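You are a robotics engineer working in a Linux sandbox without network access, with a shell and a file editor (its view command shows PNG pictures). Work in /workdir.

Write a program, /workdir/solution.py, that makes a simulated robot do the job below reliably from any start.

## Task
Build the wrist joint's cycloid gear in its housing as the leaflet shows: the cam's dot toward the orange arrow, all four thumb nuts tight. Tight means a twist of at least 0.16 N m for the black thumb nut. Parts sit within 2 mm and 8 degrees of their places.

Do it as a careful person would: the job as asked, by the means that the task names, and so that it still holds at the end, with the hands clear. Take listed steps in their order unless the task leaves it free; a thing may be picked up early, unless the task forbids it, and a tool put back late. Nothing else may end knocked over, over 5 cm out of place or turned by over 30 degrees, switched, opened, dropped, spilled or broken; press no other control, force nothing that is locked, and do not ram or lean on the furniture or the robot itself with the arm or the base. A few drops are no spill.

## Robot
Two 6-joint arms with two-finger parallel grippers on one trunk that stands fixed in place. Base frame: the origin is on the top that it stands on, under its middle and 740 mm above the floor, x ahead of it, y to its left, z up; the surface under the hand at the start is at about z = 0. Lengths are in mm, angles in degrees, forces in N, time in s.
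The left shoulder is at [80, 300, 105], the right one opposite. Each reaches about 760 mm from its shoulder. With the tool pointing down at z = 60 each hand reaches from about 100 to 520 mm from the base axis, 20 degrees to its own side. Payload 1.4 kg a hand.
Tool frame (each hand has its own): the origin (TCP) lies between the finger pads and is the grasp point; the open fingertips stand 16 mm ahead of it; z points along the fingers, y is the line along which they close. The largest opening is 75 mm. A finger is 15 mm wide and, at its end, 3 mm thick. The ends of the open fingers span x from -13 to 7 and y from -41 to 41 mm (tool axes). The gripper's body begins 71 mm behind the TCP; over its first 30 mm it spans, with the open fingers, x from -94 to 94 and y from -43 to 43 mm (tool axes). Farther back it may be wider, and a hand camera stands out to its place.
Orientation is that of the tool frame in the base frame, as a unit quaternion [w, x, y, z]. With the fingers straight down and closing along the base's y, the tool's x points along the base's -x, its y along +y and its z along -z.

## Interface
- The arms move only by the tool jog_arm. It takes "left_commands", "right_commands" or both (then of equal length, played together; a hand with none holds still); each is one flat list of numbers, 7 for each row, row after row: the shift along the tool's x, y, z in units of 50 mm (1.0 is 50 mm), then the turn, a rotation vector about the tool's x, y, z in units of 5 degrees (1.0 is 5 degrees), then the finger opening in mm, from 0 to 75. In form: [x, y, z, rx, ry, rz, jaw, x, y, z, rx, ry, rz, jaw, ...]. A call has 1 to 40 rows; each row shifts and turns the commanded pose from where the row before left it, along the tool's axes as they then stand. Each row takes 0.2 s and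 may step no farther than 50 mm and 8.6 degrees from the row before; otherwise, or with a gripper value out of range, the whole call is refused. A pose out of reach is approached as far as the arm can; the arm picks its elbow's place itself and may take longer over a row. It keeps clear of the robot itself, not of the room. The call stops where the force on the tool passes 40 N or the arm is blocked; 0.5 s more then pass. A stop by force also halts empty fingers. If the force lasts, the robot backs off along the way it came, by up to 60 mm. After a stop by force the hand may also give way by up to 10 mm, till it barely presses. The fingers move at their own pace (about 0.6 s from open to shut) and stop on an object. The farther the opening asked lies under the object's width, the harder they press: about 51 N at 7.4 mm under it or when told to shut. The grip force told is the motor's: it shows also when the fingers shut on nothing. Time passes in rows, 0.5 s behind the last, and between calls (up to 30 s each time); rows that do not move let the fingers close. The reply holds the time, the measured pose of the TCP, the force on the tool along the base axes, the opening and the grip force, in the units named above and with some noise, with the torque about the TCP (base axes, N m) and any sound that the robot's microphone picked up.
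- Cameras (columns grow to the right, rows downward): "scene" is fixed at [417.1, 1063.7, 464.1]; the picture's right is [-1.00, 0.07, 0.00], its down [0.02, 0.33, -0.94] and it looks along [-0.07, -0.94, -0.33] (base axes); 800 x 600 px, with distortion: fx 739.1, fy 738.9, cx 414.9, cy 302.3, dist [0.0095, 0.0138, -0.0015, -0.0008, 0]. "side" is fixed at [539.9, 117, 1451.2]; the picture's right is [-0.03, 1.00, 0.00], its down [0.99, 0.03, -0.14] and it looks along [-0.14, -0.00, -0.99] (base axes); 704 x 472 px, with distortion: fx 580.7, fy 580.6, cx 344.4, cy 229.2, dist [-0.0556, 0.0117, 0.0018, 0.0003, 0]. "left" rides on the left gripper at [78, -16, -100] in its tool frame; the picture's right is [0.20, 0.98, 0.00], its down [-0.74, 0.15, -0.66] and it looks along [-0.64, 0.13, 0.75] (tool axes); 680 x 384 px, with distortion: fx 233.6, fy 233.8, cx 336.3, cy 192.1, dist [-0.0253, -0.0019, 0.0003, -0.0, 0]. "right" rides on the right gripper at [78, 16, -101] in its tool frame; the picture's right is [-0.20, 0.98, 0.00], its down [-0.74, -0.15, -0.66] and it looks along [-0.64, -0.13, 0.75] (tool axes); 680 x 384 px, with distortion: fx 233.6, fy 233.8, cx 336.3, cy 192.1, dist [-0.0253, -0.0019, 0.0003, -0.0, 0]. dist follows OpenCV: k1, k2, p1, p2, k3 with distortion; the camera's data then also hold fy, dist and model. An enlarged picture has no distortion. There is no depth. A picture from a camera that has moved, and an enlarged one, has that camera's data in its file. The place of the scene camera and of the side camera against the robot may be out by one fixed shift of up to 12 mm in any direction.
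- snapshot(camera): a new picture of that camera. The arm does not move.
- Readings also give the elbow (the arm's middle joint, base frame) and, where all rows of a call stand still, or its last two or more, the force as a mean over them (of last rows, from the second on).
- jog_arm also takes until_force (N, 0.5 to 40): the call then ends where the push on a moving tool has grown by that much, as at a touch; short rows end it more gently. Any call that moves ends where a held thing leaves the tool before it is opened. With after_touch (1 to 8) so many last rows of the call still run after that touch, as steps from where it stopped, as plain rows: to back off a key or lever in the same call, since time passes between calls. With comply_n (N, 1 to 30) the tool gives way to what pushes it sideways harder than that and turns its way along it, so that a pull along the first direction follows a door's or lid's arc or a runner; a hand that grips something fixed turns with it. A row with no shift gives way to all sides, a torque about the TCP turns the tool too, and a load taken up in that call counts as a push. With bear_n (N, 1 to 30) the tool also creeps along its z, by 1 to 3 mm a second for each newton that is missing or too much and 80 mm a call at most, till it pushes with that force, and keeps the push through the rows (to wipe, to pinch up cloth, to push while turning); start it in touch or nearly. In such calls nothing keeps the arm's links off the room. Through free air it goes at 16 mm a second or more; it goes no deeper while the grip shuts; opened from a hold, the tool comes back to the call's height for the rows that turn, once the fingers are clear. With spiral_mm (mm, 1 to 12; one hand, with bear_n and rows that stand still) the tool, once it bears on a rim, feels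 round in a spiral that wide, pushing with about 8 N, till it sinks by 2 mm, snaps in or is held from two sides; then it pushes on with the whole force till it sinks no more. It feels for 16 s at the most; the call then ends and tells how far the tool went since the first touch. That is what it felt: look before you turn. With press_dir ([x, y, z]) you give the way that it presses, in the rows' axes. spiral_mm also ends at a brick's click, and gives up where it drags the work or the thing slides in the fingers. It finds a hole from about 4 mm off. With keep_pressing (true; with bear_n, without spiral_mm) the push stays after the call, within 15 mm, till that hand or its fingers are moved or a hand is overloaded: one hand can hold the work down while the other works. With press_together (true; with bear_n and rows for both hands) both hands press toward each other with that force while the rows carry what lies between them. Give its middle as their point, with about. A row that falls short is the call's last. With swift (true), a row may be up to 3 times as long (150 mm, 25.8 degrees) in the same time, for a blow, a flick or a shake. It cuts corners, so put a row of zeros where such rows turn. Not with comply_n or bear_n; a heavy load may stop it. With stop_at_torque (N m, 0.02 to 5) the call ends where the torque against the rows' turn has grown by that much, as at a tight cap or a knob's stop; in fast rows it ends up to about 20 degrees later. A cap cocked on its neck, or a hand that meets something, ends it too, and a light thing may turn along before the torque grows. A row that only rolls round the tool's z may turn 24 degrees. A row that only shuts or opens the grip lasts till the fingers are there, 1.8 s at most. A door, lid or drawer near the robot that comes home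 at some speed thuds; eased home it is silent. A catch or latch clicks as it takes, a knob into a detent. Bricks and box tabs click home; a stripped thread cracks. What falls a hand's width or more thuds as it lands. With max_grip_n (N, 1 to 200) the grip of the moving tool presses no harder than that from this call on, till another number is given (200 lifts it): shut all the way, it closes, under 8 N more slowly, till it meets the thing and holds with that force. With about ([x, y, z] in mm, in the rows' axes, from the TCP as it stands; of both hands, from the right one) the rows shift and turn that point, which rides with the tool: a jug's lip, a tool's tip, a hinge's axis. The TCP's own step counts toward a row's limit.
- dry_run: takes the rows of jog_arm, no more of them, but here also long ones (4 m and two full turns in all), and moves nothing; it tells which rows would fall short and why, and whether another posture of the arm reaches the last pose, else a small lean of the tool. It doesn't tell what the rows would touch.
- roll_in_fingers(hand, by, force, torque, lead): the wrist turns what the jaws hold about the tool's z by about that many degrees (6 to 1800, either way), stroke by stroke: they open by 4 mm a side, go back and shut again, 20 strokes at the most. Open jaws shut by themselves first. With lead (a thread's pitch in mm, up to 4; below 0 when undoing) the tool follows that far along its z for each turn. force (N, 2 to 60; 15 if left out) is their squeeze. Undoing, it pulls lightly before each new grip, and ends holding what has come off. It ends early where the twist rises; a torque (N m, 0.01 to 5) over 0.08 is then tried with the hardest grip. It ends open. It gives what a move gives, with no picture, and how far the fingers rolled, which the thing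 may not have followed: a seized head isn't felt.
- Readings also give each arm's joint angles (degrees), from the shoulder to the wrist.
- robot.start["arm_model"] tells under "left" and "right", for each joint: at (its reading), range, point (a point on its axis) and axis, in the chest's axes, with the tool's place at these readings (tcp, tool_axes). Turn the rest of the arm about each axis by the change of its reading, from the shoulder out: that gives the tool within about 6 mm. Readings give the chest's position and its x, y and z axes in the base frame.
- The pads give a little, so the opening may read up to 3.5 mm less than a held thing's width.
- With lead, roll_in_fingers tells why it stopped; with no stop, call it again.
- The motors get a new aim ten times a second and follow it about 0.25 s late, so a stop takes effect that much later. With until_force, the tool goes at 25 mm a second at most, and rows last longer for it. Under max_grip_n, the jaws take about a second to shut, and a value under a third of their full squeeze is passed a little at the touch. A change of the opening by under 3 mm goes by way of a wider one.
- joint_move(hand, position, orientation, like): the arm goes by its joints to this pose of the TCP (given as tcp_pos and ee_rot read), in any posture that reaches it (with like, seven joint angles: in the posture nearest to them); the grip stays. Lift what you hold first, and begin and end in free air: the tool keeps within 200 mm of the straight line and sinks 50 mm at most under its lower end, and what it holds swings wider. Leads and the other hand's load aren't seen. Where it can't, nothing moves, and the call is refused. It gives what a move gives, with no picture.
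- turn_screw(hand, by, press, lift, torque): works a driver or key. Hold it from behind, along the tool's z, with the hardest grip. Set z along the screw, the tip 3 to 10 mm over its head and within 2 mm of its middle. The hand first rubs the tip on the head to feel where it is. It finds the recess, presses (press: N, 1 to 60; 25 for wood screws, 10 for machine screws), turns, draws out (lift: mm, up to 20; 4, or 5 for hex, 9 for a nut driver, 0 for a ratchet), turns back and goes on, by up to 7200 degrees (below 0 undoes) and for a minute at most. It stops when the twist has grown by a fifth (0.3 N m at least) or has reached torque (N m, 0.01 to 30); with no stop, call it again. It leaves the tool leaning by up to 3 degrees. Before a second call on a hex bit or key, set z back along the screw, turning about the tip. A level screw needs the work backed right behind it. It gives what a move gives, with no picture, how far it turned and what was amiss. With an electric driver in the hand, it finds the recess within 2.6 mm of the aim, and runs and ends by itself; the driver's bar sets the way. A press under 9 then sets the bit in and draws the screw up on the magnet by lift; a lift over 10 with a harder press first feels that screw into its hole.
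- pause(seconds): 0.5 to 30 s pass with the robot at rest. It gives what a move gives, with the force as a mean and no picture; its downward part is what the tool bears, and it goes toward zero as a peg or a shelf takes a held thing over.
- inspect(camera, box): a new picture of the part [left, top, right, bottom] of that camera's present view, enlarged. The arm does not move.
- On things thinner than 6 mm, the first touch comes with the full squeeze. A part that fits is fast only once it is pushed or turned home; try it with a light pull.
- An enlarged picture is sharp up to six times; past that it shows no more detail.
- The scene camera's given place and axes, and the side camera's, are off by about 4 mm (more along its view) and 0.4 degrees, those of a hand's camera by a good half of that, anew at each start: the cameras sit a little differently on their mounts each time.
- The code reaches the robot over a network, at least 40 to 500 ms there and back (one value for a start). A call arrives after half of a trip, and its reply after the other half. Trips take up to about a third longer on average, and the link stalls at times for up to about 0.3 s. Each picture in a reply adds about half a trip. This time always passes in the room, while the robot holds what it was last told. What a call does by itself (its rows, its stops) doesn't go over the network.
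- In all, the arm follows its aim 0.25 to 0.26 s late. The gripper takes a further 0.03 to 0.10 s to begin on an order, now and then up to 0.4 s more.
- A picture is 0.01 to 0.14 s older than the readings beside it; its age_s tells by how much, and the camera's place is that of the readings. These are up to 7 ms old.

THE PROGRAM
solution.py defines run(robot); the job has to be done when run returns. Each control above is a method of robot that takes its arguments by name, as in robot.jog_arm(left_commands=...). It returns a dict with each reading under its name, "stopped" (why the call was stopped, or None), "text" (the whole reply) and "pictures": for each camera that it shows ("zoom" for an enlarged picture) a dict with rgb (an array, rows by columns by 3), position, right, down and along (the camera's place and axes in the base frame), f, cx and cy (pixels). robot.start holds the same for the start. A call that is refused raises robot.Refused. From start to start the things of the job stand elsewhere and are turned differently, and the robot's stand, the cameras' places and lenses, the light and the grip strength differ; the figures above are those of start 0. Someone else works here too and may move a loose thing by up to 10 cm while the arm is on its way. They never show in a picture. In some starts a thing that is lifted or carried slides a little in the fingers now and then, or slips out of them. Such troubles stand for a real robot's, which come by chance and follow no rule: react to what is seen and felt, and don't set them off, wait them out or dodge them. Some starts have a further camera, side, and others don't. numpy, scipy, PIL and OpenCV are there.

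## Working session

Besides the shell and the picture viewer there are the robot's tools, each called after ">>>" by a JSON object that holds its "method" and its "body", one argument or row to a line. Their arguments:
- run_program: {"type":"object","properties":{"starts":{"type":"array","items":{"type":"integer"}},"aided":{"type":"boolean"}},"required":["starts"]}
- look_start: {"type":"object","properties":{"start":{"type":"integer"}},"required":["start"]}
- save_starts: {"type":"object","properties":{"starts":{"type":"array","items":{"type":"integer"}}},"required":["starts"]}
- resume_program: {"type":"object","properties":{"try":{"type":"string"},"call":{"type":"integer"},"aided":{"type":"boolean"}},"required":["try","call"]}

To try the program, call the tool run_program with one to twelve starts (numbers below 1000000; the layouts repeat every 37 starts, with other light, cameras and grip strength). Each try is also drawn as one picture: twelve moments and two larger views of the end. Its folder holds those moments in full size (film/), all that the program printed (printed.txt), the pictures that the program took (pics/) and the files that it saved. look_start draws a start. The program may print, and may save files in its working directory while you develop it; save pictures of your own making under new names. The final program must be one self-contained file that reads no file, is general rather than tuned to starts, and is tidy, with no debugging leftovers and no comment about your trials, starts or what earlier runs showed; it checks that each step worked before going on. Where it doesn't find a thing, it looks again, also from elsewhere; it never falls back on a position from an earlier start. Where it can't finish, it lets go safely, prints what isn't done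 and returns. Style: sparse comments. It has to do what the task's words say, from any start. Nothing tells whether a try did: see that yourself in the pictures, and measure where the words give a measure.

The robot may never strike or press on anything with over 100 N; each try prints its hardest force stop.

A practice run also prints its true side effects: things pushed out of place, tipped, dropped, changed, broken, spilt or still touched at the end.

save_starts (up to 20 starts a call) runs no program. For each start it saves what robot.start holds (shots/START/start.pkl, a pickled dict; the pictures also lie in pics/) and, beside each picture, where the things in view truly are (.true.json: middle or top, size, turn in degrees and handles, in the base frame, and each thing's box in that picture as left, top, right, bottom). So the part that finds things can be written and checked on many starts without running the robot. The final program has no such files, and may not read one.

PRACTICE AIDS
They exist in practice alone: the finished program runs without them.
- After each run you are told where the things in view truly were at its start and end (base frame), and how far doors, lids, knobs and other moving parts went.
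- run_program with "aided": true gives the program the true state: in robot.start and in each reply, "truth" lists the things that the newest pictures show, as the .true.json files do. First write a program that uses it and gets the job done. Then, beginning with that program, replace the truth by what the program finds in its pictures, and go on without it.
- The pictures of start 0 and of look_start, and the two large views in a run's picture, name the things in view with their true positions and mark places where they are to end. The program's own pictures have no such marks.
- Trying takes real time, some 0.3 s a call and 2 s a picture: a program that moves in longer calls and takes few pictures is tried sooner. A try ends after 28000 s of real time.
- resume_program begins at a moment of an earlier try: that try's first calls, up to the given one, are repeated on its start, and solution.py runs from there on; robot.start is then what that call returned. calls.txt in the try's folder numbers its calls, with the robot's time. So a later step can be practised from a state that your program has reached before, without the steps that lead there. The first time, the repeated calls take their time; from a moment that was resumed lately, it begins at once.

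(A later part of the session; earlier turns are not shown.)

```bash
cd /workdir && cat mod/70_eyes.py
```

```text
# ---------------------------------------------------------------- getting about and looking

def cage(pose, radius, height):
    """Points round an upright cylinder."""
    return apply(pose, np.c_[np.tile(ring_of(8, radius), (2, 1)), np.repeat([0, height], 8)])


def tilted(pose, angle):
    return [pose @ spin(0, a * angle) @ spin(1, b * angle) for a in (0, -1, 1) for b in (0, -1, 1)]


def merit(fit):
    return fit.quality * fit.count / (fit.count + 15)


def best_fit(picture, shape, guesses, spread, reach, others=(), expected=None):
    fits = [refine([picture], shape, pose, spread, reach, others, expected) for _, pose in guesses]
    return max(fits, key=merit, default=Fit(np.eye(4)))


def fit_resting(picture, kind, spot, tilt, span, others):
    """The best fit of a part that rests on the table at this tilt, up to span from the spot."""
    lying = 0 < tilt < np.pi
    turns = np.arange(0, 360 / kind.folds, 90 if lying else min(12, 130 / kind.radius)) if kind.folds else [0]
    poses = [kind.resting(spot, tilt, heading * DEG, turn * DEG)
             for heading in (range(0, 360, 15) if lying else [0]) for turn in turns]
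    fits = [Fit(np.eye(4))]
    for _, pose in scan(picture, kind.shape, poses, span, others, size=50 + kind.radius * 1.5, keep=2)[:6 if lying else 4]:
        ray = kind.middle(pose) - picture.place[:3, 3]
        pose = shift(*-ray * kind.lowest(pose) / ray[2]) @ pose
        vertical = np.outer(pose[2, :3], pose[2, :3])
        doubt = block_diag(0.006 ** 2 * np.eye(3) + 0.02 * (vertical + np.outer(UP, UP)), 64 * np.eye(3) - 60 * vertical)
        fits.append(refine([picture], kind.shape, pose, doubt, 1 + kind.radius / 25, others))
    fit = max(fits, key=merit)
    axis = fit.pose[:3, 2]
    level = kind.resting((0, 0), tilt, np.arctan2(axis[1], axis[0]) if lying else 0.0)
    level = level @ spin(2, yaw_of(inv(level) @ fit.pose))
    fit.pose = shift(*kind.middle(fit.pose) - kind.middle(level)) @ level
    return fit


def climb(picture, shape, guesses, span, others):
    """Improves guesses by trying ever smaller turns of them and steps along the line of sight."""
    for step in (1.0, 1.0, 0.6, 0.35):
        better = []
        for _, pose in guesses:
            toward = unit(pose[:3, 3] - picture.place[:3, 3])
            poses = [pose] + [shift(*toward * way * 9 * step) @ pose for way in (-1, 1)]
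            poses += [pose @ spin(axis, way * 3 * DEG * step) for axis in range(3) for way in (-1, 1)]
            better.append(scan(picture, shape, poses, span * step, others, size=110 / step ** 0.6)[:1])
        guesses = sum(better, [])
    return guesses


class Scout:
    """Moves the arms through free air, calibrates them and keeps the map of the room."""

    def __init__(self, robot):
        self.arms = [Arm(robot, name) for name in ("left", "right")]
        self.room = Room(self.arms)
        self.rng = np.random.default_rng(0)
        self.cells = np.c_[np.mgrid[-200:850:25, -850:851:25].reshape(2, -1).T, np.zeros(42 * 69)]
        self.looks = np.zeros(len(self.cells))
        self.bare = np.zeros(len(self.cells), bool)
        self.dismissed = []

    def go(self, arm, q, berth=22.0):
        for other in self.arms:
            if other is not arm and abs(other.q - other.rest).max() > 3 * DEG:
                other.move(self.room.route(other, other.rest, 25.0, self.rng))
        arm.move(self.room.route(arm, q, berth, self.rng))

    def viewpoints(self, arm, count, berth, lowest=100.0):
        """Random postures in free air with the camera looking down."""
        low, high = np.array([[-125, -45, 40, 35, -30, -110], [125, 60, 135, 84, 30, 110]]) * DEG
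        q = self.rng.uniform(low, high, (count, 6))
        tools, cameras = arm.tool(q), arm.camera(q)
        fine = (tools[:, 2, 3] > lowest) & (tools[:, 2, 3] < 300) & (cameras[:, 2, 2] < -0.4) & (tools[:, 0, 3] > -30)
        return q[fine], lambda some: self.room.clearance(arm, some, 75, enough=berth + 1) >= berth

    def in_view(self, arm, q, points, jaw=75):
        """For each posture, which points the camera has in its picture and clear of the hand."""
        back = inv(arm.tool(q))
        local = points @ back[:, :3, :3].swapaxes(1, 2) + back[:, None, :3, 3]
        seen = apply(inv(arm.mount()), local)
        shown = arm.lens.inside(arm.lens.pixels(seen), 12) & (seen[..., 2] > 50)
        shown[shown] = ~hand_shape(jaw).hides(local[shown], arm.mount()[:3, 3])
        return shown

    def vantage(self, arm, tool, points, screens, share):
        """The nearest posture, with the tool turned as given, from which that share of the points shows."""
        steps = np.array([(0, 0, z) for z in (0, 35, 80)]
                         + [(*step, z) for far in (25, 50, 90) for step in ring_of(8, far) for z in (0, 35, 80)])
        steps = steps[np.argsort(norm(steps, axis=1))]
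        best = (-np.inf, arm.joints(tool))
        for step, q in zip(steps, arm.joints(shift(*steps.T) @ tool, 2 * DEG)):
            score = share - 0.002 * norm(step)
            if score <= best[0]:
                break
            if np.isnan(q).any() or (step.any() and self.room.clearance(arm, q, arm.jaw, arm.cargo())[0] < 7):
                continue
            shown, eye = self.in_view(arm, q[None], points, arm.jaw)[0], arm.camera(q)[:3, 3]
            for shape, pose in screens + ([(arm.load.kind.shape, arm.tool(q) @ arm.hold)] if arm.load else []):
                shown &= ~shape.hides(apply(inv(pose), points), apply(inv(pose), eye))
            best = max(best, (score - max(share - shown.mean(), 0), q), key=lambda option: option[0])
        return best[1]

    # ---- the housing

    def fit_housing(self, arm, guess, span):
        """Finds the housing in an enlarged picture, up to span from the guess."""
        picture = arm.zoom(cage(guess @ shift(z=-12), 85 + 0.6 * span, 62))
        toward = unit(guess[:3, 3] - picture.place[:3, 3])
        others = POLE + [(t.kind.shape, t.pose) for t in self.room.built()]
        poses = [guess]
        if span > 20:
            poses = [shift(*toward * far) @ pose @ spin(2, yaw * DEG)
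                     for far in (0, -14, 14, -28, 28) for pose in tilted(guess, 5 * DEG) for yaw in (0, -5, 5)]
        guesses = climb(picture, HOUSING, scan(picture, HOUSING, poses, span, others)[:4], 8, others)
        fit = best_fit(picture, HOUSING, guesses, [0.1, 0.1, 0.1, 30, 30, 30], 3, others)
        log("housing", arm.name, fit.quality, fit.count, step_of(inv(guess) @ fit.pose) / [DEG, DEG, DEG, 1, 1, 1], show("housing", picture, (HOUSING, fit.pose, others)))  #dev
        return fit if fit.quality > 0.55 and fit.count > 200 else None

    def find_housing(self):
        for inward, lean in ((20, 0), (40, 0), (5, 0), (30, 15), (55, 10)):
            for arm in self.arms:
                self.go(arm, READY + np.array([-inward * arm.side, 0, 0, -lean, 0, 0]) * DEG)
                for _, guess in housing_guesses(arm.snapshot())[:2]:
                    fit = self.fit_housing(arm, guess, 35)
                    if fit and norm(apply(fit.pose, [51.5, 0, 0]) - apply(guess, [51.5, 0, 0])) < 75:
                        self.room.housing = upright(*fit.pose[:2, 3], PLATE_HEIGHT, yaw_of(fit.pose))
                        self.take_in(arm, fit)
                        return arm
        raise Trouble("the housing was not found")

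    def take_in(self, arm, fit):
        """Learns from a sighting, then moves the room's frame so that the arms' feet are where they belong."""
        arm.learn(fit, self.room.housing)
        known = [a for a in self.arms if a.sightings]
        for _ in range(3):
            rows, gaps = [], []
            for a in known:
                x, y, _ = a.foot + a.error[6:9]
                rows += [np.array(row) / a.DOUBT[k] for row, k in (([1, 0, -y], 6), ([0, 1, x], 7), ([0, 0, 1], 0))]
                gaps += list((a.error / a.DOUBT)[[6, 7, 0]])
            x, y, yaw = -np.linalg.lstsq(np.array(rows), np.array(gaps), rcond=None)[0]
            self.room.housing = upright(x, y, 0, yaw) @ self.room.housing
            for a in known:
                a.error[6:9] = apply(upright(x, y, 0, yaw), a.foot + a.error[6:9]) - a.foot
                a.error[0] += yaw
                a.calibrate(self.room.housing)

    def find_fingertips(self, arm):
        tool = arm.tool()
        picture = arm.zoom(apply(tool, [(x, y, z) for x, z in ((16, 20), (-30, -12)) for y in (-52, 52)]))
        picture.hand = None
        guesses = scan(picture, FINGERTIPS, [tool @ shift(z=z) for z in (0, -3, 3)], 8, size=300)
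        fit = best_fit(picture, FINGERTIPS, guesses, [0.006, 0.006, 0.006, 2.5, 2.5, 2.5], 1.2, expected=tool)
        log("tips", arm.name, fit.quality, (inv(tool) @ fit.pose)[:3, 3], show("tips", picture, (FINGERTIPS, fit.pose)))  #dev
        if fit.quality > 0.75:
            arm.fingertips = (inv(picture.place) @ fit.pose)[:3, 3]

    def telling_view(self, arm):
        """The posture from which a look at the housing tells most about the arm's errors."""
        housing = self.room.housing
        q, clear = self.viewpoints(arm, 12000, 35.0 if len(arm.sightings) > 2 else 50.0, 125.0)
        eyes = arm.camera(q)[:, :3, 3] - housing[:3, 3]
        q = q[(norm(eyes, axis=1) < 430) & (unit(eyes)[:, 2] > 0.45)]
        q = q[self.in_view(arm, q, cage(housing, 72, 25)).mean(1) > 0.85][:250]
        q = q[clear(q)] if len(q) else q
        if len(q) == 0:
            raise Trouble(f"the {arm.name} camera has no view of the housing")
        seen = inv(arm.camera(q)) @ housing
        J = []
        for step in np.diag(arm.DOUBT):
            gaps = inv(housing) @ arm.camera(q, arm.error + 0.01 * step) @ seen
            J.append(np.c_[Rotation.from_matrix(gaps[:, :3, :3]).as_rotvec() / (0.2 * DEG), gaps[:, :3, 3] / 0.7] * 100)
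        J = np.stack(J, -1)
        gain = np.linalg.slogdet(arm.certainty + J.swapaxes(1, 2) @ J)[1] * bool(arm.sightings)
        return q[(gain - 0.5 * norm(q - arm.q, axis=1) + self.rng.normal(0, 0.1, len(q))).argmax()]

    def calibrate(self, arm):
        """Gives the wide pictures taken on the way, each with the joint angles it was taken at."""
        views = []
        for _ in range(14):
            if len(arm.sightings) >= 6:
                log("calib", arm.name, arm.error[:6] / DEG, arm.error[6:9], arm.error[9:12] / DEG, arm.error[12:], "chi", arm.chi)  #dev
                return views
            try:
                self.go(arm, self.telling_view(arm), 35.0)
            except Trouble:
                continue
            if arm.fingertips is None:
                self.find_fingertips(arm)
            span = (60, 35, 25, 16)[len(arm.sightings)] if len(arm.sightings) < 4 else 10
            fit = self.fit_housing(arm, self.room.housing, span)
            if fit:
                self.take_in(arm, fit)
                views.append((arm, arm.q, arm.snapshot()))
        raise Trouble(f"the {arm.name} arm could not be calibrated")

    def find_leaflet(self, views):
        pictures = []
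        for arm, q, picture in views:
            picture.place = arm.camera(q)
            pictures.append(picture)
        others = [(HOUSING_BULK, self.room.housing), *POLE]
        usual = self.room.housing @ LEAFLET_PLACE

        def match(pose):
            total = 0.0
            for picture in pictures:
                _, uv, normals = outline(picture, LEAFLET, pose, others)
                bins = np.rint(np.arctan2(normals[:, 1], normals[:, 0]) / np.pi * 12).astype(int) % 12
                u, v = np.rint(uv / 2 - 0.25).astype(int).T
                total += sum(picture.edge_maps(0.5)[b][y, x] - 0.15 for b, x, y in zip(bins, u, v))
            return total

        pose = usual
        for steps in ([shift(0, y) for y in range(-36, 37, 4)], [shift(x) for x in range(-100, 101, 4)]) * 2:
            pose = max((pose @ step for step in steps), key=match)
        fit = refine(pictures, LEAFLET, pose, [0.01, 0.01, 0.02, 10, 10, 5], 5, others)
        log("leaflet", fit.quality, fit.count, step_of(inv(usual) @ fit.pose) / [DEG, DEG, DEG, 1, 1, 1], show("leaf", pictures[-1], (LEAFLET, fit.pose, others)))  #dev
        if fit.quality > 0.4:
            self.room.leaflet = fit.pose

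    def set_up(self):
        for arm in self.arms:
            arm.move([READY + [-10 * DEG * arm.side, 0, 0, 0, 0, 0], arm.rest])
        first = self.find_housing()
        self.find_leaflet(self.calibrate(first) + self.calibrate(self.arms[first is self.arms[0]]))

    # ---- loose parts

    def identify(self, arm, kinds, spot, span, but=None):
        """Looks closely at a spot of the table; gives the kind and pose of the part that is there."""
        radius, height = max(kind.radius for kind in kinds), max(kind.height for kind in kinds)
        picture = arm.zoom(cage(shift(*spot[:2]), radius + span + 3, height))
        others = self.room.screens(arm, but)
        best = (0.68, None, None)
        for tilt, kind in sorted(((tilt, kind) for kind in kinds for tilt in (0, *kind.lies)), key=lambda pair: pair[0]):
            if tilt and best[0] > 0.93:
                break
            fit = fit_resting(picture, kind, spot, tilt * DEG, span, others)
            log("  ident", kind.name, tilt, fit.quality, fit.count, fit.pose[:3, 3], yaw_of(fit.pose) / DEG, show(kind.name + "_%d" % tilt, picture, (kind.shape, fit.pose, others)))  #dev
            whole = len(kind.shape.edges(apply(inv(fit.pose), picture.place[:3, 3]))[0])
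            if fit.quality - 0.04 * bool(tilt) > best[0] and fit.count > 0.45 * whole:
                best = (fit.quality, kind, fit.pose)
        return best[1:]

    def notice(self, arm):
        """Takes a wide picture and brings the map up to date with it."""
        picture, room = arm.snapshot(), self.room
        tone = table_tone(picture)
        masks = colours(picture, tone)
        big = [(shape, pose) for shape, pose in room.screens(arm, HOUSING) if not any(shape is k.shape for k in KINDS)]
        big.append((HOUSING_BULK, room.housing))
        grid = pixel_grid(picture, 4)
        spots = picture.on_level(grid.reshape(-1, 2), 6)
        eye = picture.place[:3, 3]
        free = (norm(spots - eye, axis=1) < min(620, 3.2 * eye[2])) & (spots[:, 0] > -220)
        free[free] = unhidden(picture, spots[free], big + [(arm.load.kind.shape, arm.held_pose())] if arm.load else big)
        free = cv2.erode(free.reshape(grid.shape[:2]).astype("u1"), np.ones((3, 3), "u1"))
        free = cv2.resize(free, (picture.width, picture.height), interpolation=cv2.INTER_NEAREST) > 0

        def share(mask, points):
            uv = np.rint(picture.project(points)).astype(int)
            shown = picture.inside(uv, 0) & (apply(inv(picture.place), points)[..., 2] > 20)
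            return shown & mask[uv[..., 1].clip(0, picture.height - 1), uv[..., 0].clip(0, picture.width - 1)]

        around = self.cells[:, None] + np.c_[ring_of(4, 9), [0, 16, 0, 16]]
        self.looks += share(free, around).all(1)
        self.bare |= share(free & masks["table"], around).all(1)
        for thing in room.loose():
            kind = thing.kind
            points = np.vstack([cage(thing.pose, kind.radius * part, kind.height * 0.9) for part in (0.3, 0.6, 0.85)])
            if thing.on_table() and share(free & masks["table"], points).mean() > 0.85:
                self.lose(thing)
        for colour in ("gold", "orange", "blue", "red", "black", "white"):
            kinds = [kind for kind in KINDS if kind.colour == colour]
            for centre, area, rim in patches(masks[colour] & free):
                kind = kinds[0]
                spot = picture.on_level([centre], min(kind.height / 2, 9))[0]
                ray = apply(inv(picture.place), spot)
                size = area * ray[2] ** 3 / norm(ray) / picture.f ** 2 / (np.pi * kind.radius ** 2)
                known = any(norm((t.middle() - spot)[:2]) < t.kind.radius * 0.9 + 7 for t in room.loose())
                tried = sum(c == colour and norm(s - spot) < 20 for c, s in self.dismissed)
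                if known or tried > 1 or not 0.07 < size < 3.5 or (masks["table"] & rim).sum() < 0.4 * (free & rim).sum():
                    continue
                kind, pose = self.identify(arm, kinds, spot, 8 + kind.radius * 0.6)
                log("blob", colour, spot, size, kind and kind.name)  #dev
                if kind:
                    self.enter(kind, pose)
                else:
                    self.dismissed.append((colour, spot))

    def enter(self, kind, pose):
        """Puts a part on the map, in the stead of any that was thought to be there."""
        room = self.room
        for thing in room.loose():
            if norm((thing.middle() - kind.middle(pose))[:2]) < max(kind.radius, thing.kind.radius) * 0.65 + 4:
                room.things.remove(thing)
        room.things.append(Thing(kind, shift(z=-kind.lowest(pose)) @ pose))

    def lose(self, thing):
        """Takes a part off the map, and with it what was known of the table round it."""
        log("LOST", thing.kind.name, thing.pose[:3, 3])  #dev
        self.room.things.remove(thing)
        away = norm((self.cells - thing.middle())[:, :2], axis=1)
        self.looks[away < 260] = self.looks[away < 260].clip(None, 0)
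        self.looks[away < 130] = -1
        self.bare[away < 260] = False
        self.dismissed = []

    def missing(self):
        return [kind for kind in KINDS if sum(t.kind is kind for t in self.room.things) < len(kind.seats)]

    def survey(self, done, views=24):
        """Looks over the table from new places till done() holds."""
        room = self.room
        local = apply(inv(room.housing), self.cells)
        reach = np.min([norm(self.cells - arm.foot, axis=1) for arm in self.arms], 0)
        worth = np.exp(-((local[:, 0] / 520) ** 4 + (local[:, 1] / 330) ** 4)) * (reach < 780)
        for shape, pose, _ in room.fixtures() + [(HOUSING_BULK, room.housing, 0)]:
            worth[distance_to(shape, apply(inv(pose), self.cells + UP)) < 0] = 0
        cells = self.cells[worth > 0.01] + 6 * UP
        for _ in range(views):
            if done():
                return
            wanted = (worth * 0.15 ** self.looks)[worth > 0.01]
            options = []
            for arm in self.arms:
                q, clear = self.viewpoints(arm, 900, 30.0)
                eyes = arm.camera(q)[:, :3, 3]
                shown = self.in_view(arm, q, cells) & (norm(cells - eyes[:, None], axis=-1) < 2.6 * eyes[:, 2:].clip(0, 210))
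                order = np.argsort(-(shown @ wanted))[:40]
                for k in order[clear(q[order])][:14]:
                    open_ = shown[k].copy()
                    for shape, pose in [(HOUSING_BULK, room.housing)] + [f[:2] for f in room.fixtures()]:
                        open_ &= ~shape.hides(apply(inv(pose), cells), apply(inv(pose), eyes[k]))
                    options.append((wanted[open_].sum() / (4 + norm(q[k] - arm.q)), arm, q[k]))
            _, arm, q = max(options, key=lambda option: option[0])
            try:
                self.go(arm, q)
            except Trouble:
                continue
            self.notice(arm)
            log("survey", arm.name, q / DEG, [k.name for k in self.missing()])  #dev
```

```bash
cd /workdir && cat mod/75_plan.py mod/80_hands.py
```

```text
# ---------------------------------------------------------------- choosing grasps

PITCHES = np.array([-24, -12, 0, 10, 18, 26, 34, 42, 50]) * DEG
ALL_PITCHES = np.arange(-36, 53, 4) * DEG
HOVER = 42.0
SPARE_OPENING = 10.0


def grasp(tip, pitch, turn, offset=0.0):
    """The tool's pose in a level frame under a part, with the lowest corner of the fingertips at the height tip."""
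    height = tip + 5 * np.cos(pitch) + 6.5 * abs(np.sin(pitch))
    return spin(2, turn) @ shift(offset, 0, height) @ spin(1, np.pi - pitch) @ shift(-0.5, 0, -11)


def stands(pose):
    return tilt_of(pose) < 30 * DEG


def footing(kind, pose):
    """The frame in which the grasps on a part are given."""
    if stands(pose):
        return pose
    heading = np.arctan2(pose[1, 2], pose[0, 2]) if tilt_of(pose) < 170 * DEG else 0.0
    return upright(*kind.waist(pose)[:2], kind.lowest(pose), heading)


def grasps(kind, pitches=PITCHES, offsets=(0,), tips=None):
    """Rows of grasps that go evenly round a standing part, and how ill each suits for setting it in."""
    count = {DISC: 7, FLANGE: 35}.get(kind, 36)
    turns = np.arange(count) * 2 * np.pi / count
    # The disc is taken by two of its pins, as its rim has to go between the rollers.
    sides = ((0, DISC_PINS[1, 0]), (np.pi, -DISC_PINS[1, 0])) if kind is DISC else ((0, 0),)
    options, unsuited = [], []
    for (rank, tip), pitch, offset, (first, ahead) in product(enumerate(tips or kind.tips), pitches, offsets, sides):
        options.append(grasp(tip, pitch, first + turns, ahead + offset))
        # With a corner of the cover toward it, the camera still sees two edges of the housing.
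        blinded = 2 * np.cos(2 * turns) ** 2 * (kind is COVER)
        unsuited.append(0.8 * rank + abs(offset) + ((pitch / DEG - (20 if kind is COVER else 10)) / 18) ** 2 + blinded)
    return np.array(options), np.array(unsuited)


def makeshift_grasps(kind, pose):
    """Grasps that will do for moving a part about on the table, and how ill each suits for standing it up."""
    if stands(pose):
        options, unsuited = grasps(kind, ALL_PITCHES, (0, -3, 3), (*kind.tips, kind.height - 5.5))
        return options, 0.3 * unsuited
    tip = max(2.5, kind.waist(pose)[2] - kind.lowest(pose) - 7)
    turns = np.arange(0, 360, 180 if tilt_of(pose) < 170 * DEG else 15) * DEG
    options = np.array([grasp(tip, pitch, turns) for pitch in ALL_PITCHES])
    holds = inv(footing(kind, pose) @ options) @ pose
    left = np.min([tilt_of(grasp(0, pitch, 0) @ holds) for pitch in ALL_PITCHES[1:-1]], 0)
    return options, (left - left.min()) / (3 * DEG)


def backed_off(tools, distance):
    """Tool poses drawn back, halfway between upward and along the fingers."""
    return shift(*np.moveaxis(unit(UP - tools[..., :3, 2]) * distance, -1, 0)) @ tools


def alike(costs, kind):
    """For each grasp, the least cost among those that the part's symmetry makes the same."""
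    count = costs.shape[-1]
    folds = kind.folds or count
    return np.tile(costs.reshape(*costs.shape[:-1], folds, count // folds).min(-2), folds)


@dataclass
class Plan:
    cost: float = np.inf
    arm: Arm = None
    thing: Thing = None
    grasp: np.ndarray = None
    direct: bool = False
    spare: float = SPARE_OPENING


def cheapest(*plans):
    return min(plans, key=lambda plan: plan.cost, default=Plan())


class Planner(Scout):
    def effort(self, arm, path, jaw):
        """What it costs to lead the tool along path (stages by poses)."""
        q = arm.joints(path.reshape(len(path), -1, 4, 4), 2.5 * DEG)
        cost = np.full(q.shape[1], np.inf)
        rows = np.nonzero(~np.isnan(q).any((0, 2)))[0]
        if len(rows):
            rows = rows[self.room.clearance(arm, q[0, rows], jaw, enough=2) > 0.8]
        if len(rows):
            q = q[:, rows]
            gap = np.min([self.room.clearance(arm, stage, jaw, enough=9) for stage in q[1:]], 0)
            spare = np.minimum(q - LOWEST, HIGHEST - q).min((0, 2))
            cost[rows] = (np.where(gap > 1.5, (6 / gap.clip(1.5) - 1).clip(0) * 1.5, np.inf)
                          + (q[0, :, 4] / (35 * DEG)) ** 2 + 0.4 * (q[0, :, 5] / (90 * DEG)) ** 2
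                          + (1 - spare / (8 * DEG)).clip(0))
        return cost.reshape(path.shape[1:-2])

    def table_effort(self, arm, tools, jaw):
        """The cost of coming down to these poses and leaving them; more where the housing blocks the view."""
        path = np.array([backed_off(tools, distance) for distance in (0, 5, 20, HOVER)])
        back = inv(self.room.housing)
        eyes, tips = (path[-1] @ arm.mount())[..., :3, 3], (tools @ shift(z=14))[..., :3, 3]
        sight = apply(back, np.linspace(tips, eyes, 14)[1:].reshape(-1, 3))
        blind = (distance_to(HOUSING_BULK, sight) < 0).reshape(13, *tools.shape[:-2]).any(0)
        return self.effort(arm, path, jaw) + 2.5 * blind

    def take_effort(self, thing, options, spare):
        tools, jaw = footing(thing.kind, thing.pose) @ options, thing.kind.width + spare
        if thing.on_table():
            return np.array([self.table_effort(arm, tools, jaw) for arm in self.arms])
        return np.array([self.seat_effort(arm, tools, jaw, HOVER) for arm in self.arms])

    def seat_effort(self, arm, tools, jaw, rise):
        return self.effort(arm, np.array([shift(z=z) @ tools for z in (0, 4, rise / 3, rise * 2 / 3, rise)]), jaw)

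    def free_spots(self, arm, thing, count):
        """Places of the table, seen to be bare, where a part may be put down within easy reach."""
        room = self.room
        gaps = np.full(len(self.cells), 45.0)
        solids = [f[:2] for f in room.fixtures()] + [(t.kind.shape, t.pose) for t in room.loose() if t is not thing]
        for shape, pose in solids:
            gaps = np.minimum(gaps, distance_to(shape, apply(inv(pose), self.cells + 3 * UP)) - thing.kind.radius)
        beside = distance_to(HOUSING_BULK, apply(inv(room.housing), self.cells + 3 * UP)) - thing.kind.radius
        gaps = np.minimum(gaps, beside - 25)
        home = min(self.arms, key=lambda other: norm(other.foot - room.housing[:3, 3]))
        score = gaps / 12 - norm(self.cells - thing.middle(), axis=1) / 250
        score -= ((norm(self.cells - home.foot, axis=1) - 330) / 150) ** 2
        score -= ((norm(self.cells - arm.foot, axis=1) - 400) / 220) ** 2
        score[~self.bare | (gaps < 10) | (self.cells[:, 0] < 60)] = -np.inf
        spots = []
        while len(spots) < count and np.isfinite(score.max()):
            spots.append(self.cells[score.argmax()])
            score[norm(self.cells - spots[-1], axis=1) < 70] = -np.inf
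        return spots

    def best_of(self, thing, options, costs, direct=False, spare=SPARE_OPENING):
        arm, row, column = np.unravel_index(costs.argmin(), costs.shape)
        return Plan(costs.min(), self.arms[arm], thing, options[row, column], direct, spare)

    def plan_move(self, thing):
        """The best way to take a part up so as to put it down elsewhere on the table."""
        plan = Plan()
        if stands(thing.pose):
            options, unsuited = grasps(thing.kind)
            plan = self.best_of(thing, options, self.take_effort(thing, options, SPARE_OPENING) + 0.2 * unsuited)
        options, unsuited = makeshift_grasps(thing.kind, thing.pose)
        for spare, extra in ((SPARE_OPENING, 1), (6, 4)):
            if plan.cost > extra + 5:
                costs = self.take_effort(thing, options, spare) + unsuited + extra
                plan = cheapest(plan, self.best_of(thing, options, costs, spare=spare))
        return plan

    def plan(self, thing, seat):
        """The best way to bring a part to its seat: at once, or by way of another place on the table."""
        kind = thing.kind
        options, unsuited = grasps(kind)
        target = self.room.housing @ kind.seats[seat]
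        fit = np.array([self.seat_effort(arm, target @ options, kind.width + 5, hover_height(kind, seat))
                        + (norm(arm.foot - target[:3, 3]) / 450) ** 3 for arm in self.arms])
        fit = alike(fit, kind) + unsuited
        plan, detour = Plan(), fit.min() + 3.5 + 3 * thing.moves
        if stands(thing.pose):
            plan = self.best_of(thing, options, self.take_effort(thing, options, SPARE_OPENING) + fit, True)
        if plan.cost > detour:
            move = self.plan_move(thing)
            move.cost += detour
            plan = cheapest(plan, move)
        return plan


def hover_height(kind, seat):
    """How far over its seat a part is clear of all that stands on the housing."""
    return (BEARING.mouth if kind in (BEARING, COVER, NUT) else STUD_TOP) + 9 - kind.seats[seat][2, 3]


# ---------------------------------------------------------------- taking up and putting down

def turned_like(pose, model, kind):
    """Of the poses that a part's symmetry makes the same, the one turned most like the model."""
    if kind in (ROLLER, BEARING) and pose[:3, 2] @ model[:3, 2] < 0:
        pose = pose @ shift(z=kind.height) @ spin(0, np.pi)
    turn = yaw_of(inv(pose) @ model)
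    return pose @ spin(2, turn - wrap(turn, 2 * np.pi / kind.folds) if kind.folds else turn)


class Handler(Planner):
    def sight(self, arm, thing, tool):
        """Comes to a pose over a part and measures it; None if it is no longer where it was."""
        kind, room = thing.kind, self.room
        points = cage(thing.pose, kind.radius * 0.65, kind.height)
        self.go(arm, self.vantage(arm, tool, points, room.screens(arm, thing, near=points[0]), 0.9))
        self.notice(arm)
        if thing not in room.things:
            return None
        if thing.on_table():
            pose = self.identify(arm, [kind], thing.middle(), 12, thing)[1]
        else:
            pose = self.find_astray(arm, thing)
        if pose is None:
            self.lose(thing)
            return None
        pose = turned_like(pose, thing.pose, kind)
        moved = step_of(inv(footing(kind, thing.pose)) @ footing(kind, pose))
        log("sight", kind.name, arm.name, "q", arm.q / DEG, "moved", moved / [DEG, DEG, DEG, 1, 1, 1], "lag", (arm.aimed() - arm.q) / DEG)  #dev
        floor = kind.lowest(pose) if thing.on_table() else 0.0
        thing.pose = shift(z=-floor) @ pose
        if norm(moved[3:5]) + 50 * norm(moved[:3]) > 14:
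            return None
        if abs(arm.aimed() - arm.joints(tool)).max() > DEG:
            self.go(arm, arm.joints(tool), 10.0)
        return shift(z=np.clip(floor, -4, 4)) @ thing.pose

    def find_astray(self, arm, thing):
        """The pose of a part that is on the housing but not in its seat."""
        kind, others = thing.kind, self.room.screens(arm, thing)
        picture = arm.zoom(cage(thing.pose, kind.radius + 9, kind.height))
        guesses = scan(picture, kind.shape, tilted(thing.pose, 6 * DEG), 6, others, size=130)[:5]
        fit = best_fit(picture, kind.shape, guesses, [0.1, 0.1, 0.1, 2, 2, 2], 1.5, others, thing.pose)
        log("  astray", kind.name, fit.quality, fit.count, show("astray", picture, (kind.shape, fit.pose, others)))  #dev
        return fit.pose if fit.quality > 0.6 else None

    def pick(self, plan):
        """Takes up a part; False if things do not stand as the plan took them to."""
        arm, thing, kind = plan.arm, plan.thing, plan.thing.kind
        on_table = thing.on_table()

        def above(tool, distance):
            return backed_off(tool, distance) if on_table else shift(z=distance) @ tool

        arm.jaw = kind.width + plan.spare
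        pose = self.sight(arm, thing, above(footing(kind, thing.pose) @ plan.grasp, HOVER))
        if pose is None:
            return False
        goal = footing(kind, pose) @ plan.grasp
        on_map = arm.joints(footing(kind, thing.pose) @ plan.grasp)
        if np.isnan(arm.joints(goal) + on_map).any() or self.room.clearance(arm, on_map, arm.jaw) < 0:
            return False
        arm.steer(above(goal, 16))
        if plan.spare < SPARE_OPENING:
            arm.settle(above(goal, 16), 1.0)
            arm.nudge(above(goal, 3))
        else:
            arm.steer(above(goal, 3))
        arm.settle(goal)
        log("  at", (inv(goal) @ arm.tool())[:3, 3], "lag", (arm.aimed() - arm.q) / DEG)  #dev
        arm.grip(kind.width - 8)
        log("  width", arm.width, (inv(goal) @ arm.tool())[:3, 3])  #dev
        if not arm.holds(kind):
            arm.grip(kind.width + plan.spare)
            arm.steer(above(goal, HOVER))
            return False
        arm.load, arm.hold = thing, inv(arm.tool()) @ pose
        arm.hold = arm.first_hold = shift(y=-kind.waist(arm.hold)[1]) @ arm.hold
        arm.steer(above(goal, 20))
        arm.nudge(above(goal, HOVER))
        self.study_hold(arm)
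        return True

    def study_hold(self, arm):
        """Measures how the part sits in the fingers."""
        kind, expected = arm.load.kind, arm.held_pose()
        if not arm.holds(kind):
            raise Trouble(f"the {kind.name} has left the fingers")
        picture = arm.zoom(cage(expected, kind.radius + 5, kind.height))
        closing = np.outer(arm.hold[1, :3], arm.hold[1, :3])
        pivot = apply(inv(arm.hold), [0, 0, 11])
        lever = np.block([[np.eye(3), np.zeros((3, 3))], [np.cross(pivot, np.eye(3)).T, np.eye(3)]])

        def doubt(size):
            turns = (0.3 * DEG) ** 2 * np.eye(3) + (size * DEG) ** 2 * (closing + np.diag([0, 0, 1.5]))
            shifts = size ** 2 * (np.eye(3) - closing) + 0.4 ** 2 * closing
            return lever @ block_diag(turns, shifts) @ lever.T

        others = self.room.screens(arm, arm.load, near=expected[:3, 3])
        guesses = scan(picture, kind.shape, [expected], 2.5, others, size=160) + [(0, expected)]
        fit = best_fit(picture, kind.shape, guesses, doubt(1.2), 1.0, others, arm.tool() @ arm.first_hold)
        if fit.count < 35:
            return
        if fit.quality < 0.8:
            about = arm.tool() @ shift(z=11)
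            poses = [about @ spin(1, tilt * DEG) @ inv(about) @ expected @ spin(2, yaw * DEG)
                     for tilt in range(-30, 31, 5) for yaw in ((0, -6, 6) if kind.folds else (0,))]
            guesses = scan(picture, kind.shape, poses, 9, others, size=120)[:6]
            other = best_fit(picture, kind.shape, guesses, doubt(5), 2.0, others)
            if other.quality > max(0.7, fit.quality + 0.08):
                fit, arm.first_hold = other, inv(arm.tool()) @ other.pose
                log("  SLID", step_of(inv(expected) @ other.pose) / [DEG, DEG, DEG, 1, 1, 1])  #dev
        log("  hold", kind.name, fit.quality, fit.count, (inv(arm.tool()) @ fit.pose - arm.first_hold)[:3, 3], step_of(inv(arm.tool() @ arm.first_hold) @ fit.pose)[:3] / DEG, show("hold", picture, (kind.shape, fit.pose, others)))  #dev
        if fit.quality > 0.6:
            arm.hold = inv(arm.tool()) @ fit.pose

    def let_go(self, arm, pose, spare):
        thing = arm.load
        thing.pose, arm.load = pose, None
        arm.grip(thing.kind.width + spare)

    def put_down(self, arm):
        """Puts the held part on a free place of the table, as upright as the arm can."""
        thing, kind = arm.load, arm.load.kind
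        self.notice(arm)
        tilts = np.arange(-180, 180, 4) * DEG
        tools = inv(arm.hold) @ spin(1, tilts)
        fine = (tools[:, 2, 2] < -0.6) & (abs(tools[:, 2, 1]) < 0.3)
        tilts, tools = tilts[fine], tools[fine]
        middles = (tools @ arm.hold @ shift(z=kind.height / 2))[:, :3, 3]
        tools = shift(-middles[:, 0], -middles[:, 1], -kind.lowest(tools @ arm.hold)) @ tools
        drops = (2.5 - np.min([(tools @ shift(x, 0, 16))[:, 2, 3] for x in (-5.5, 7)], 0)).clip(0)
        tools = np.array([[shift(*spot) @ upright(0, 0, drops, heading * DEG) @ tools for heading in range(0, 360, 20)]
                          for spot in self.free_spots(arm, thing, 6)])
        if tools.size == 0:
            raise Trouble(f"there is no room for the {kind.name}")
        costs = self.table_effort(arm, tools, kind.width + SPARE_OPENING) + drops / 2 + abs(tilts) / (3 * DEG)
        costs += 0.4 * np.arange(len(tools))[:, None, None]
        if not np.isfinite(costs.min()):
            raise Trouble(f"there is no way to put the {kind.name} down")
        goal = tools[np.unravel_index(costs.argmin(), costs.shape)]
        planned = goal @ arm.hold
        self.go(arm, arm.joints(backed_off(goal, HOVER)))
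        self.study_hold(arm)
        goal = shift(z=max(0, -kind.lowest(goal @ arm.hold))) @ goal
        arm.steer(backed_off(goal, 12))
        arm.nudge(shift(z=-2) @ goal, 4)
        log("  put", kind.name, planned[:3, 3], tilt_of(planned) / DEG, "off", (arm.tool() - goal)[:3, 3])  #dev
        tilt = min((0, *kind.lies), key=lambda rest: abs(rest * DEG - tilt_of(planned)))
        rest = kind.resting(kind.middle(planned), tilt * DEG, np.arctan2(planned[1, 2], planned[0, 2]))
        self.let_go(arm, rest @ spin(2, yaw_of(inv(rest) @ planned)), SPARE_OPENING)
        thing.moves += 1
        arm.steer(backed_off(goal, HOVER))

    def plan_pull(self, thing):
        """An arm, a pose for its shut fingers on a part beyond grasp, and the shift that brings the part nearer."""
        kind, room = thing.kind, self.room
        arm = min(self.arms, key=lambda other: norm(other.foot - thing.middle()))
        out = np.arctan2(*(thing.middle() - arm.foot)[1::-1])
        top = (2, apply(thing.pose, kind.shape.samples[:, :3])[:, 2].max())
        ahead, height = {DISC: (-24, 10), FLANGE: (-22, 7), BEARING: (-13, 10), COVER: (-48, 8)}.get(kind, top)
        tools = np.array([spin(2, out + heading * DEG) @ spin(1, np.pi - pitch * DEG) @ spin(2, roll * DEG)
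                          for heading in (-8, 0, 8) for pitch in range(40, 72, 4) for roll in range(-90, 91, 15)])
        corners = np.array([(tools @ shift(x, y, 16))[:, :3, 3] for x in (-5.5, 7) for y in (-3, 3)])
        touching = (corners[..., 2] < corners[..., 2].min(0) + 1.0)[..., None]
        spot = np.r_[thing.middle()[:2] + polar(ahead, out), height]
        tools = shift(*(spot - (corners * touching).sum(0) / touching.sum(0)).T) @ tools
        costs = self.effort(arm, np.array([shift(z=z) @ tools for z in (2, 7, 20, HOVER)]), 0)
        best = (np.inf, arm, None, None)
        room.things.remove(thing)
        for aside in (0, -25, 25, -50, 50):
            pull = np.r_[polar(-55.0, out + aside * DEG), 0]
            way = np.linspace(0, pull, 6)[1:] + np.r_[thing.middle()[:2], 3]
            solids = [f[:2] for f in room.fixtures()] + [(t.kind.shape, t.pose) for t in room.things]
            if all(distance_to(shape, apply(inv(pose), way)).min() > kind.radius + 2 for shape, pose in solids):
                path = np.array([shift(*pull * part - 2 * UP) @ tools for part in (0, 0.5, 1)])
                total = costs + self.effort(arm, path, 0) + abs(aside) / 15
                best = min(best, (total.min(), arm, tools[total.argmin()], pull), key=lambda option: option[0])
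        room.things.append(thing)
        return best[1:] if np.isfinite(best[0]) else None

    def pull_near(self, thing, arm, tool, pull):
        """Presses a fingertip on a part and slides it over the table."""
        arm.jaw, before = 30.0, thing.middle()
        pose = self.sight(arm, thing, shift(z=HOVER) @ tool)
        if pose is None:
            return
        tool = shift(*thing.kind.middle(pose) - before) @ tool
        arm.grip(0)
        arm.nudge(shift(z=10) @ tool)
        arm.settle(shift(z=3) @ tool, 1.0, (0, 0, 16))
        path = arm.joints(np.array([shift(*pull * part - 5 * UP) @ tool for part in np.linspace(0, 1, 6)]))
        if np.isnan(path).any():
            raise Trouble(f"the {thing.kind.name} is out of reach")
        path += arm.aimed() - arm.q
        arm.move(path[:1], 4)
        log("  press", (arm.tool() - tool)[:3, 3], arm.force)  #dev
        arm.move(path[1:], 6)
        log("  pulled", (arm.tool() - tool)[:3, 3], arm.force, pull)  #dev
        thing.pose = shift(*(arm.tool() - tool)[:2, 3]) @ thing.pose
        arm.nudge(shift(z=HOVER) @ arm.tool())
```

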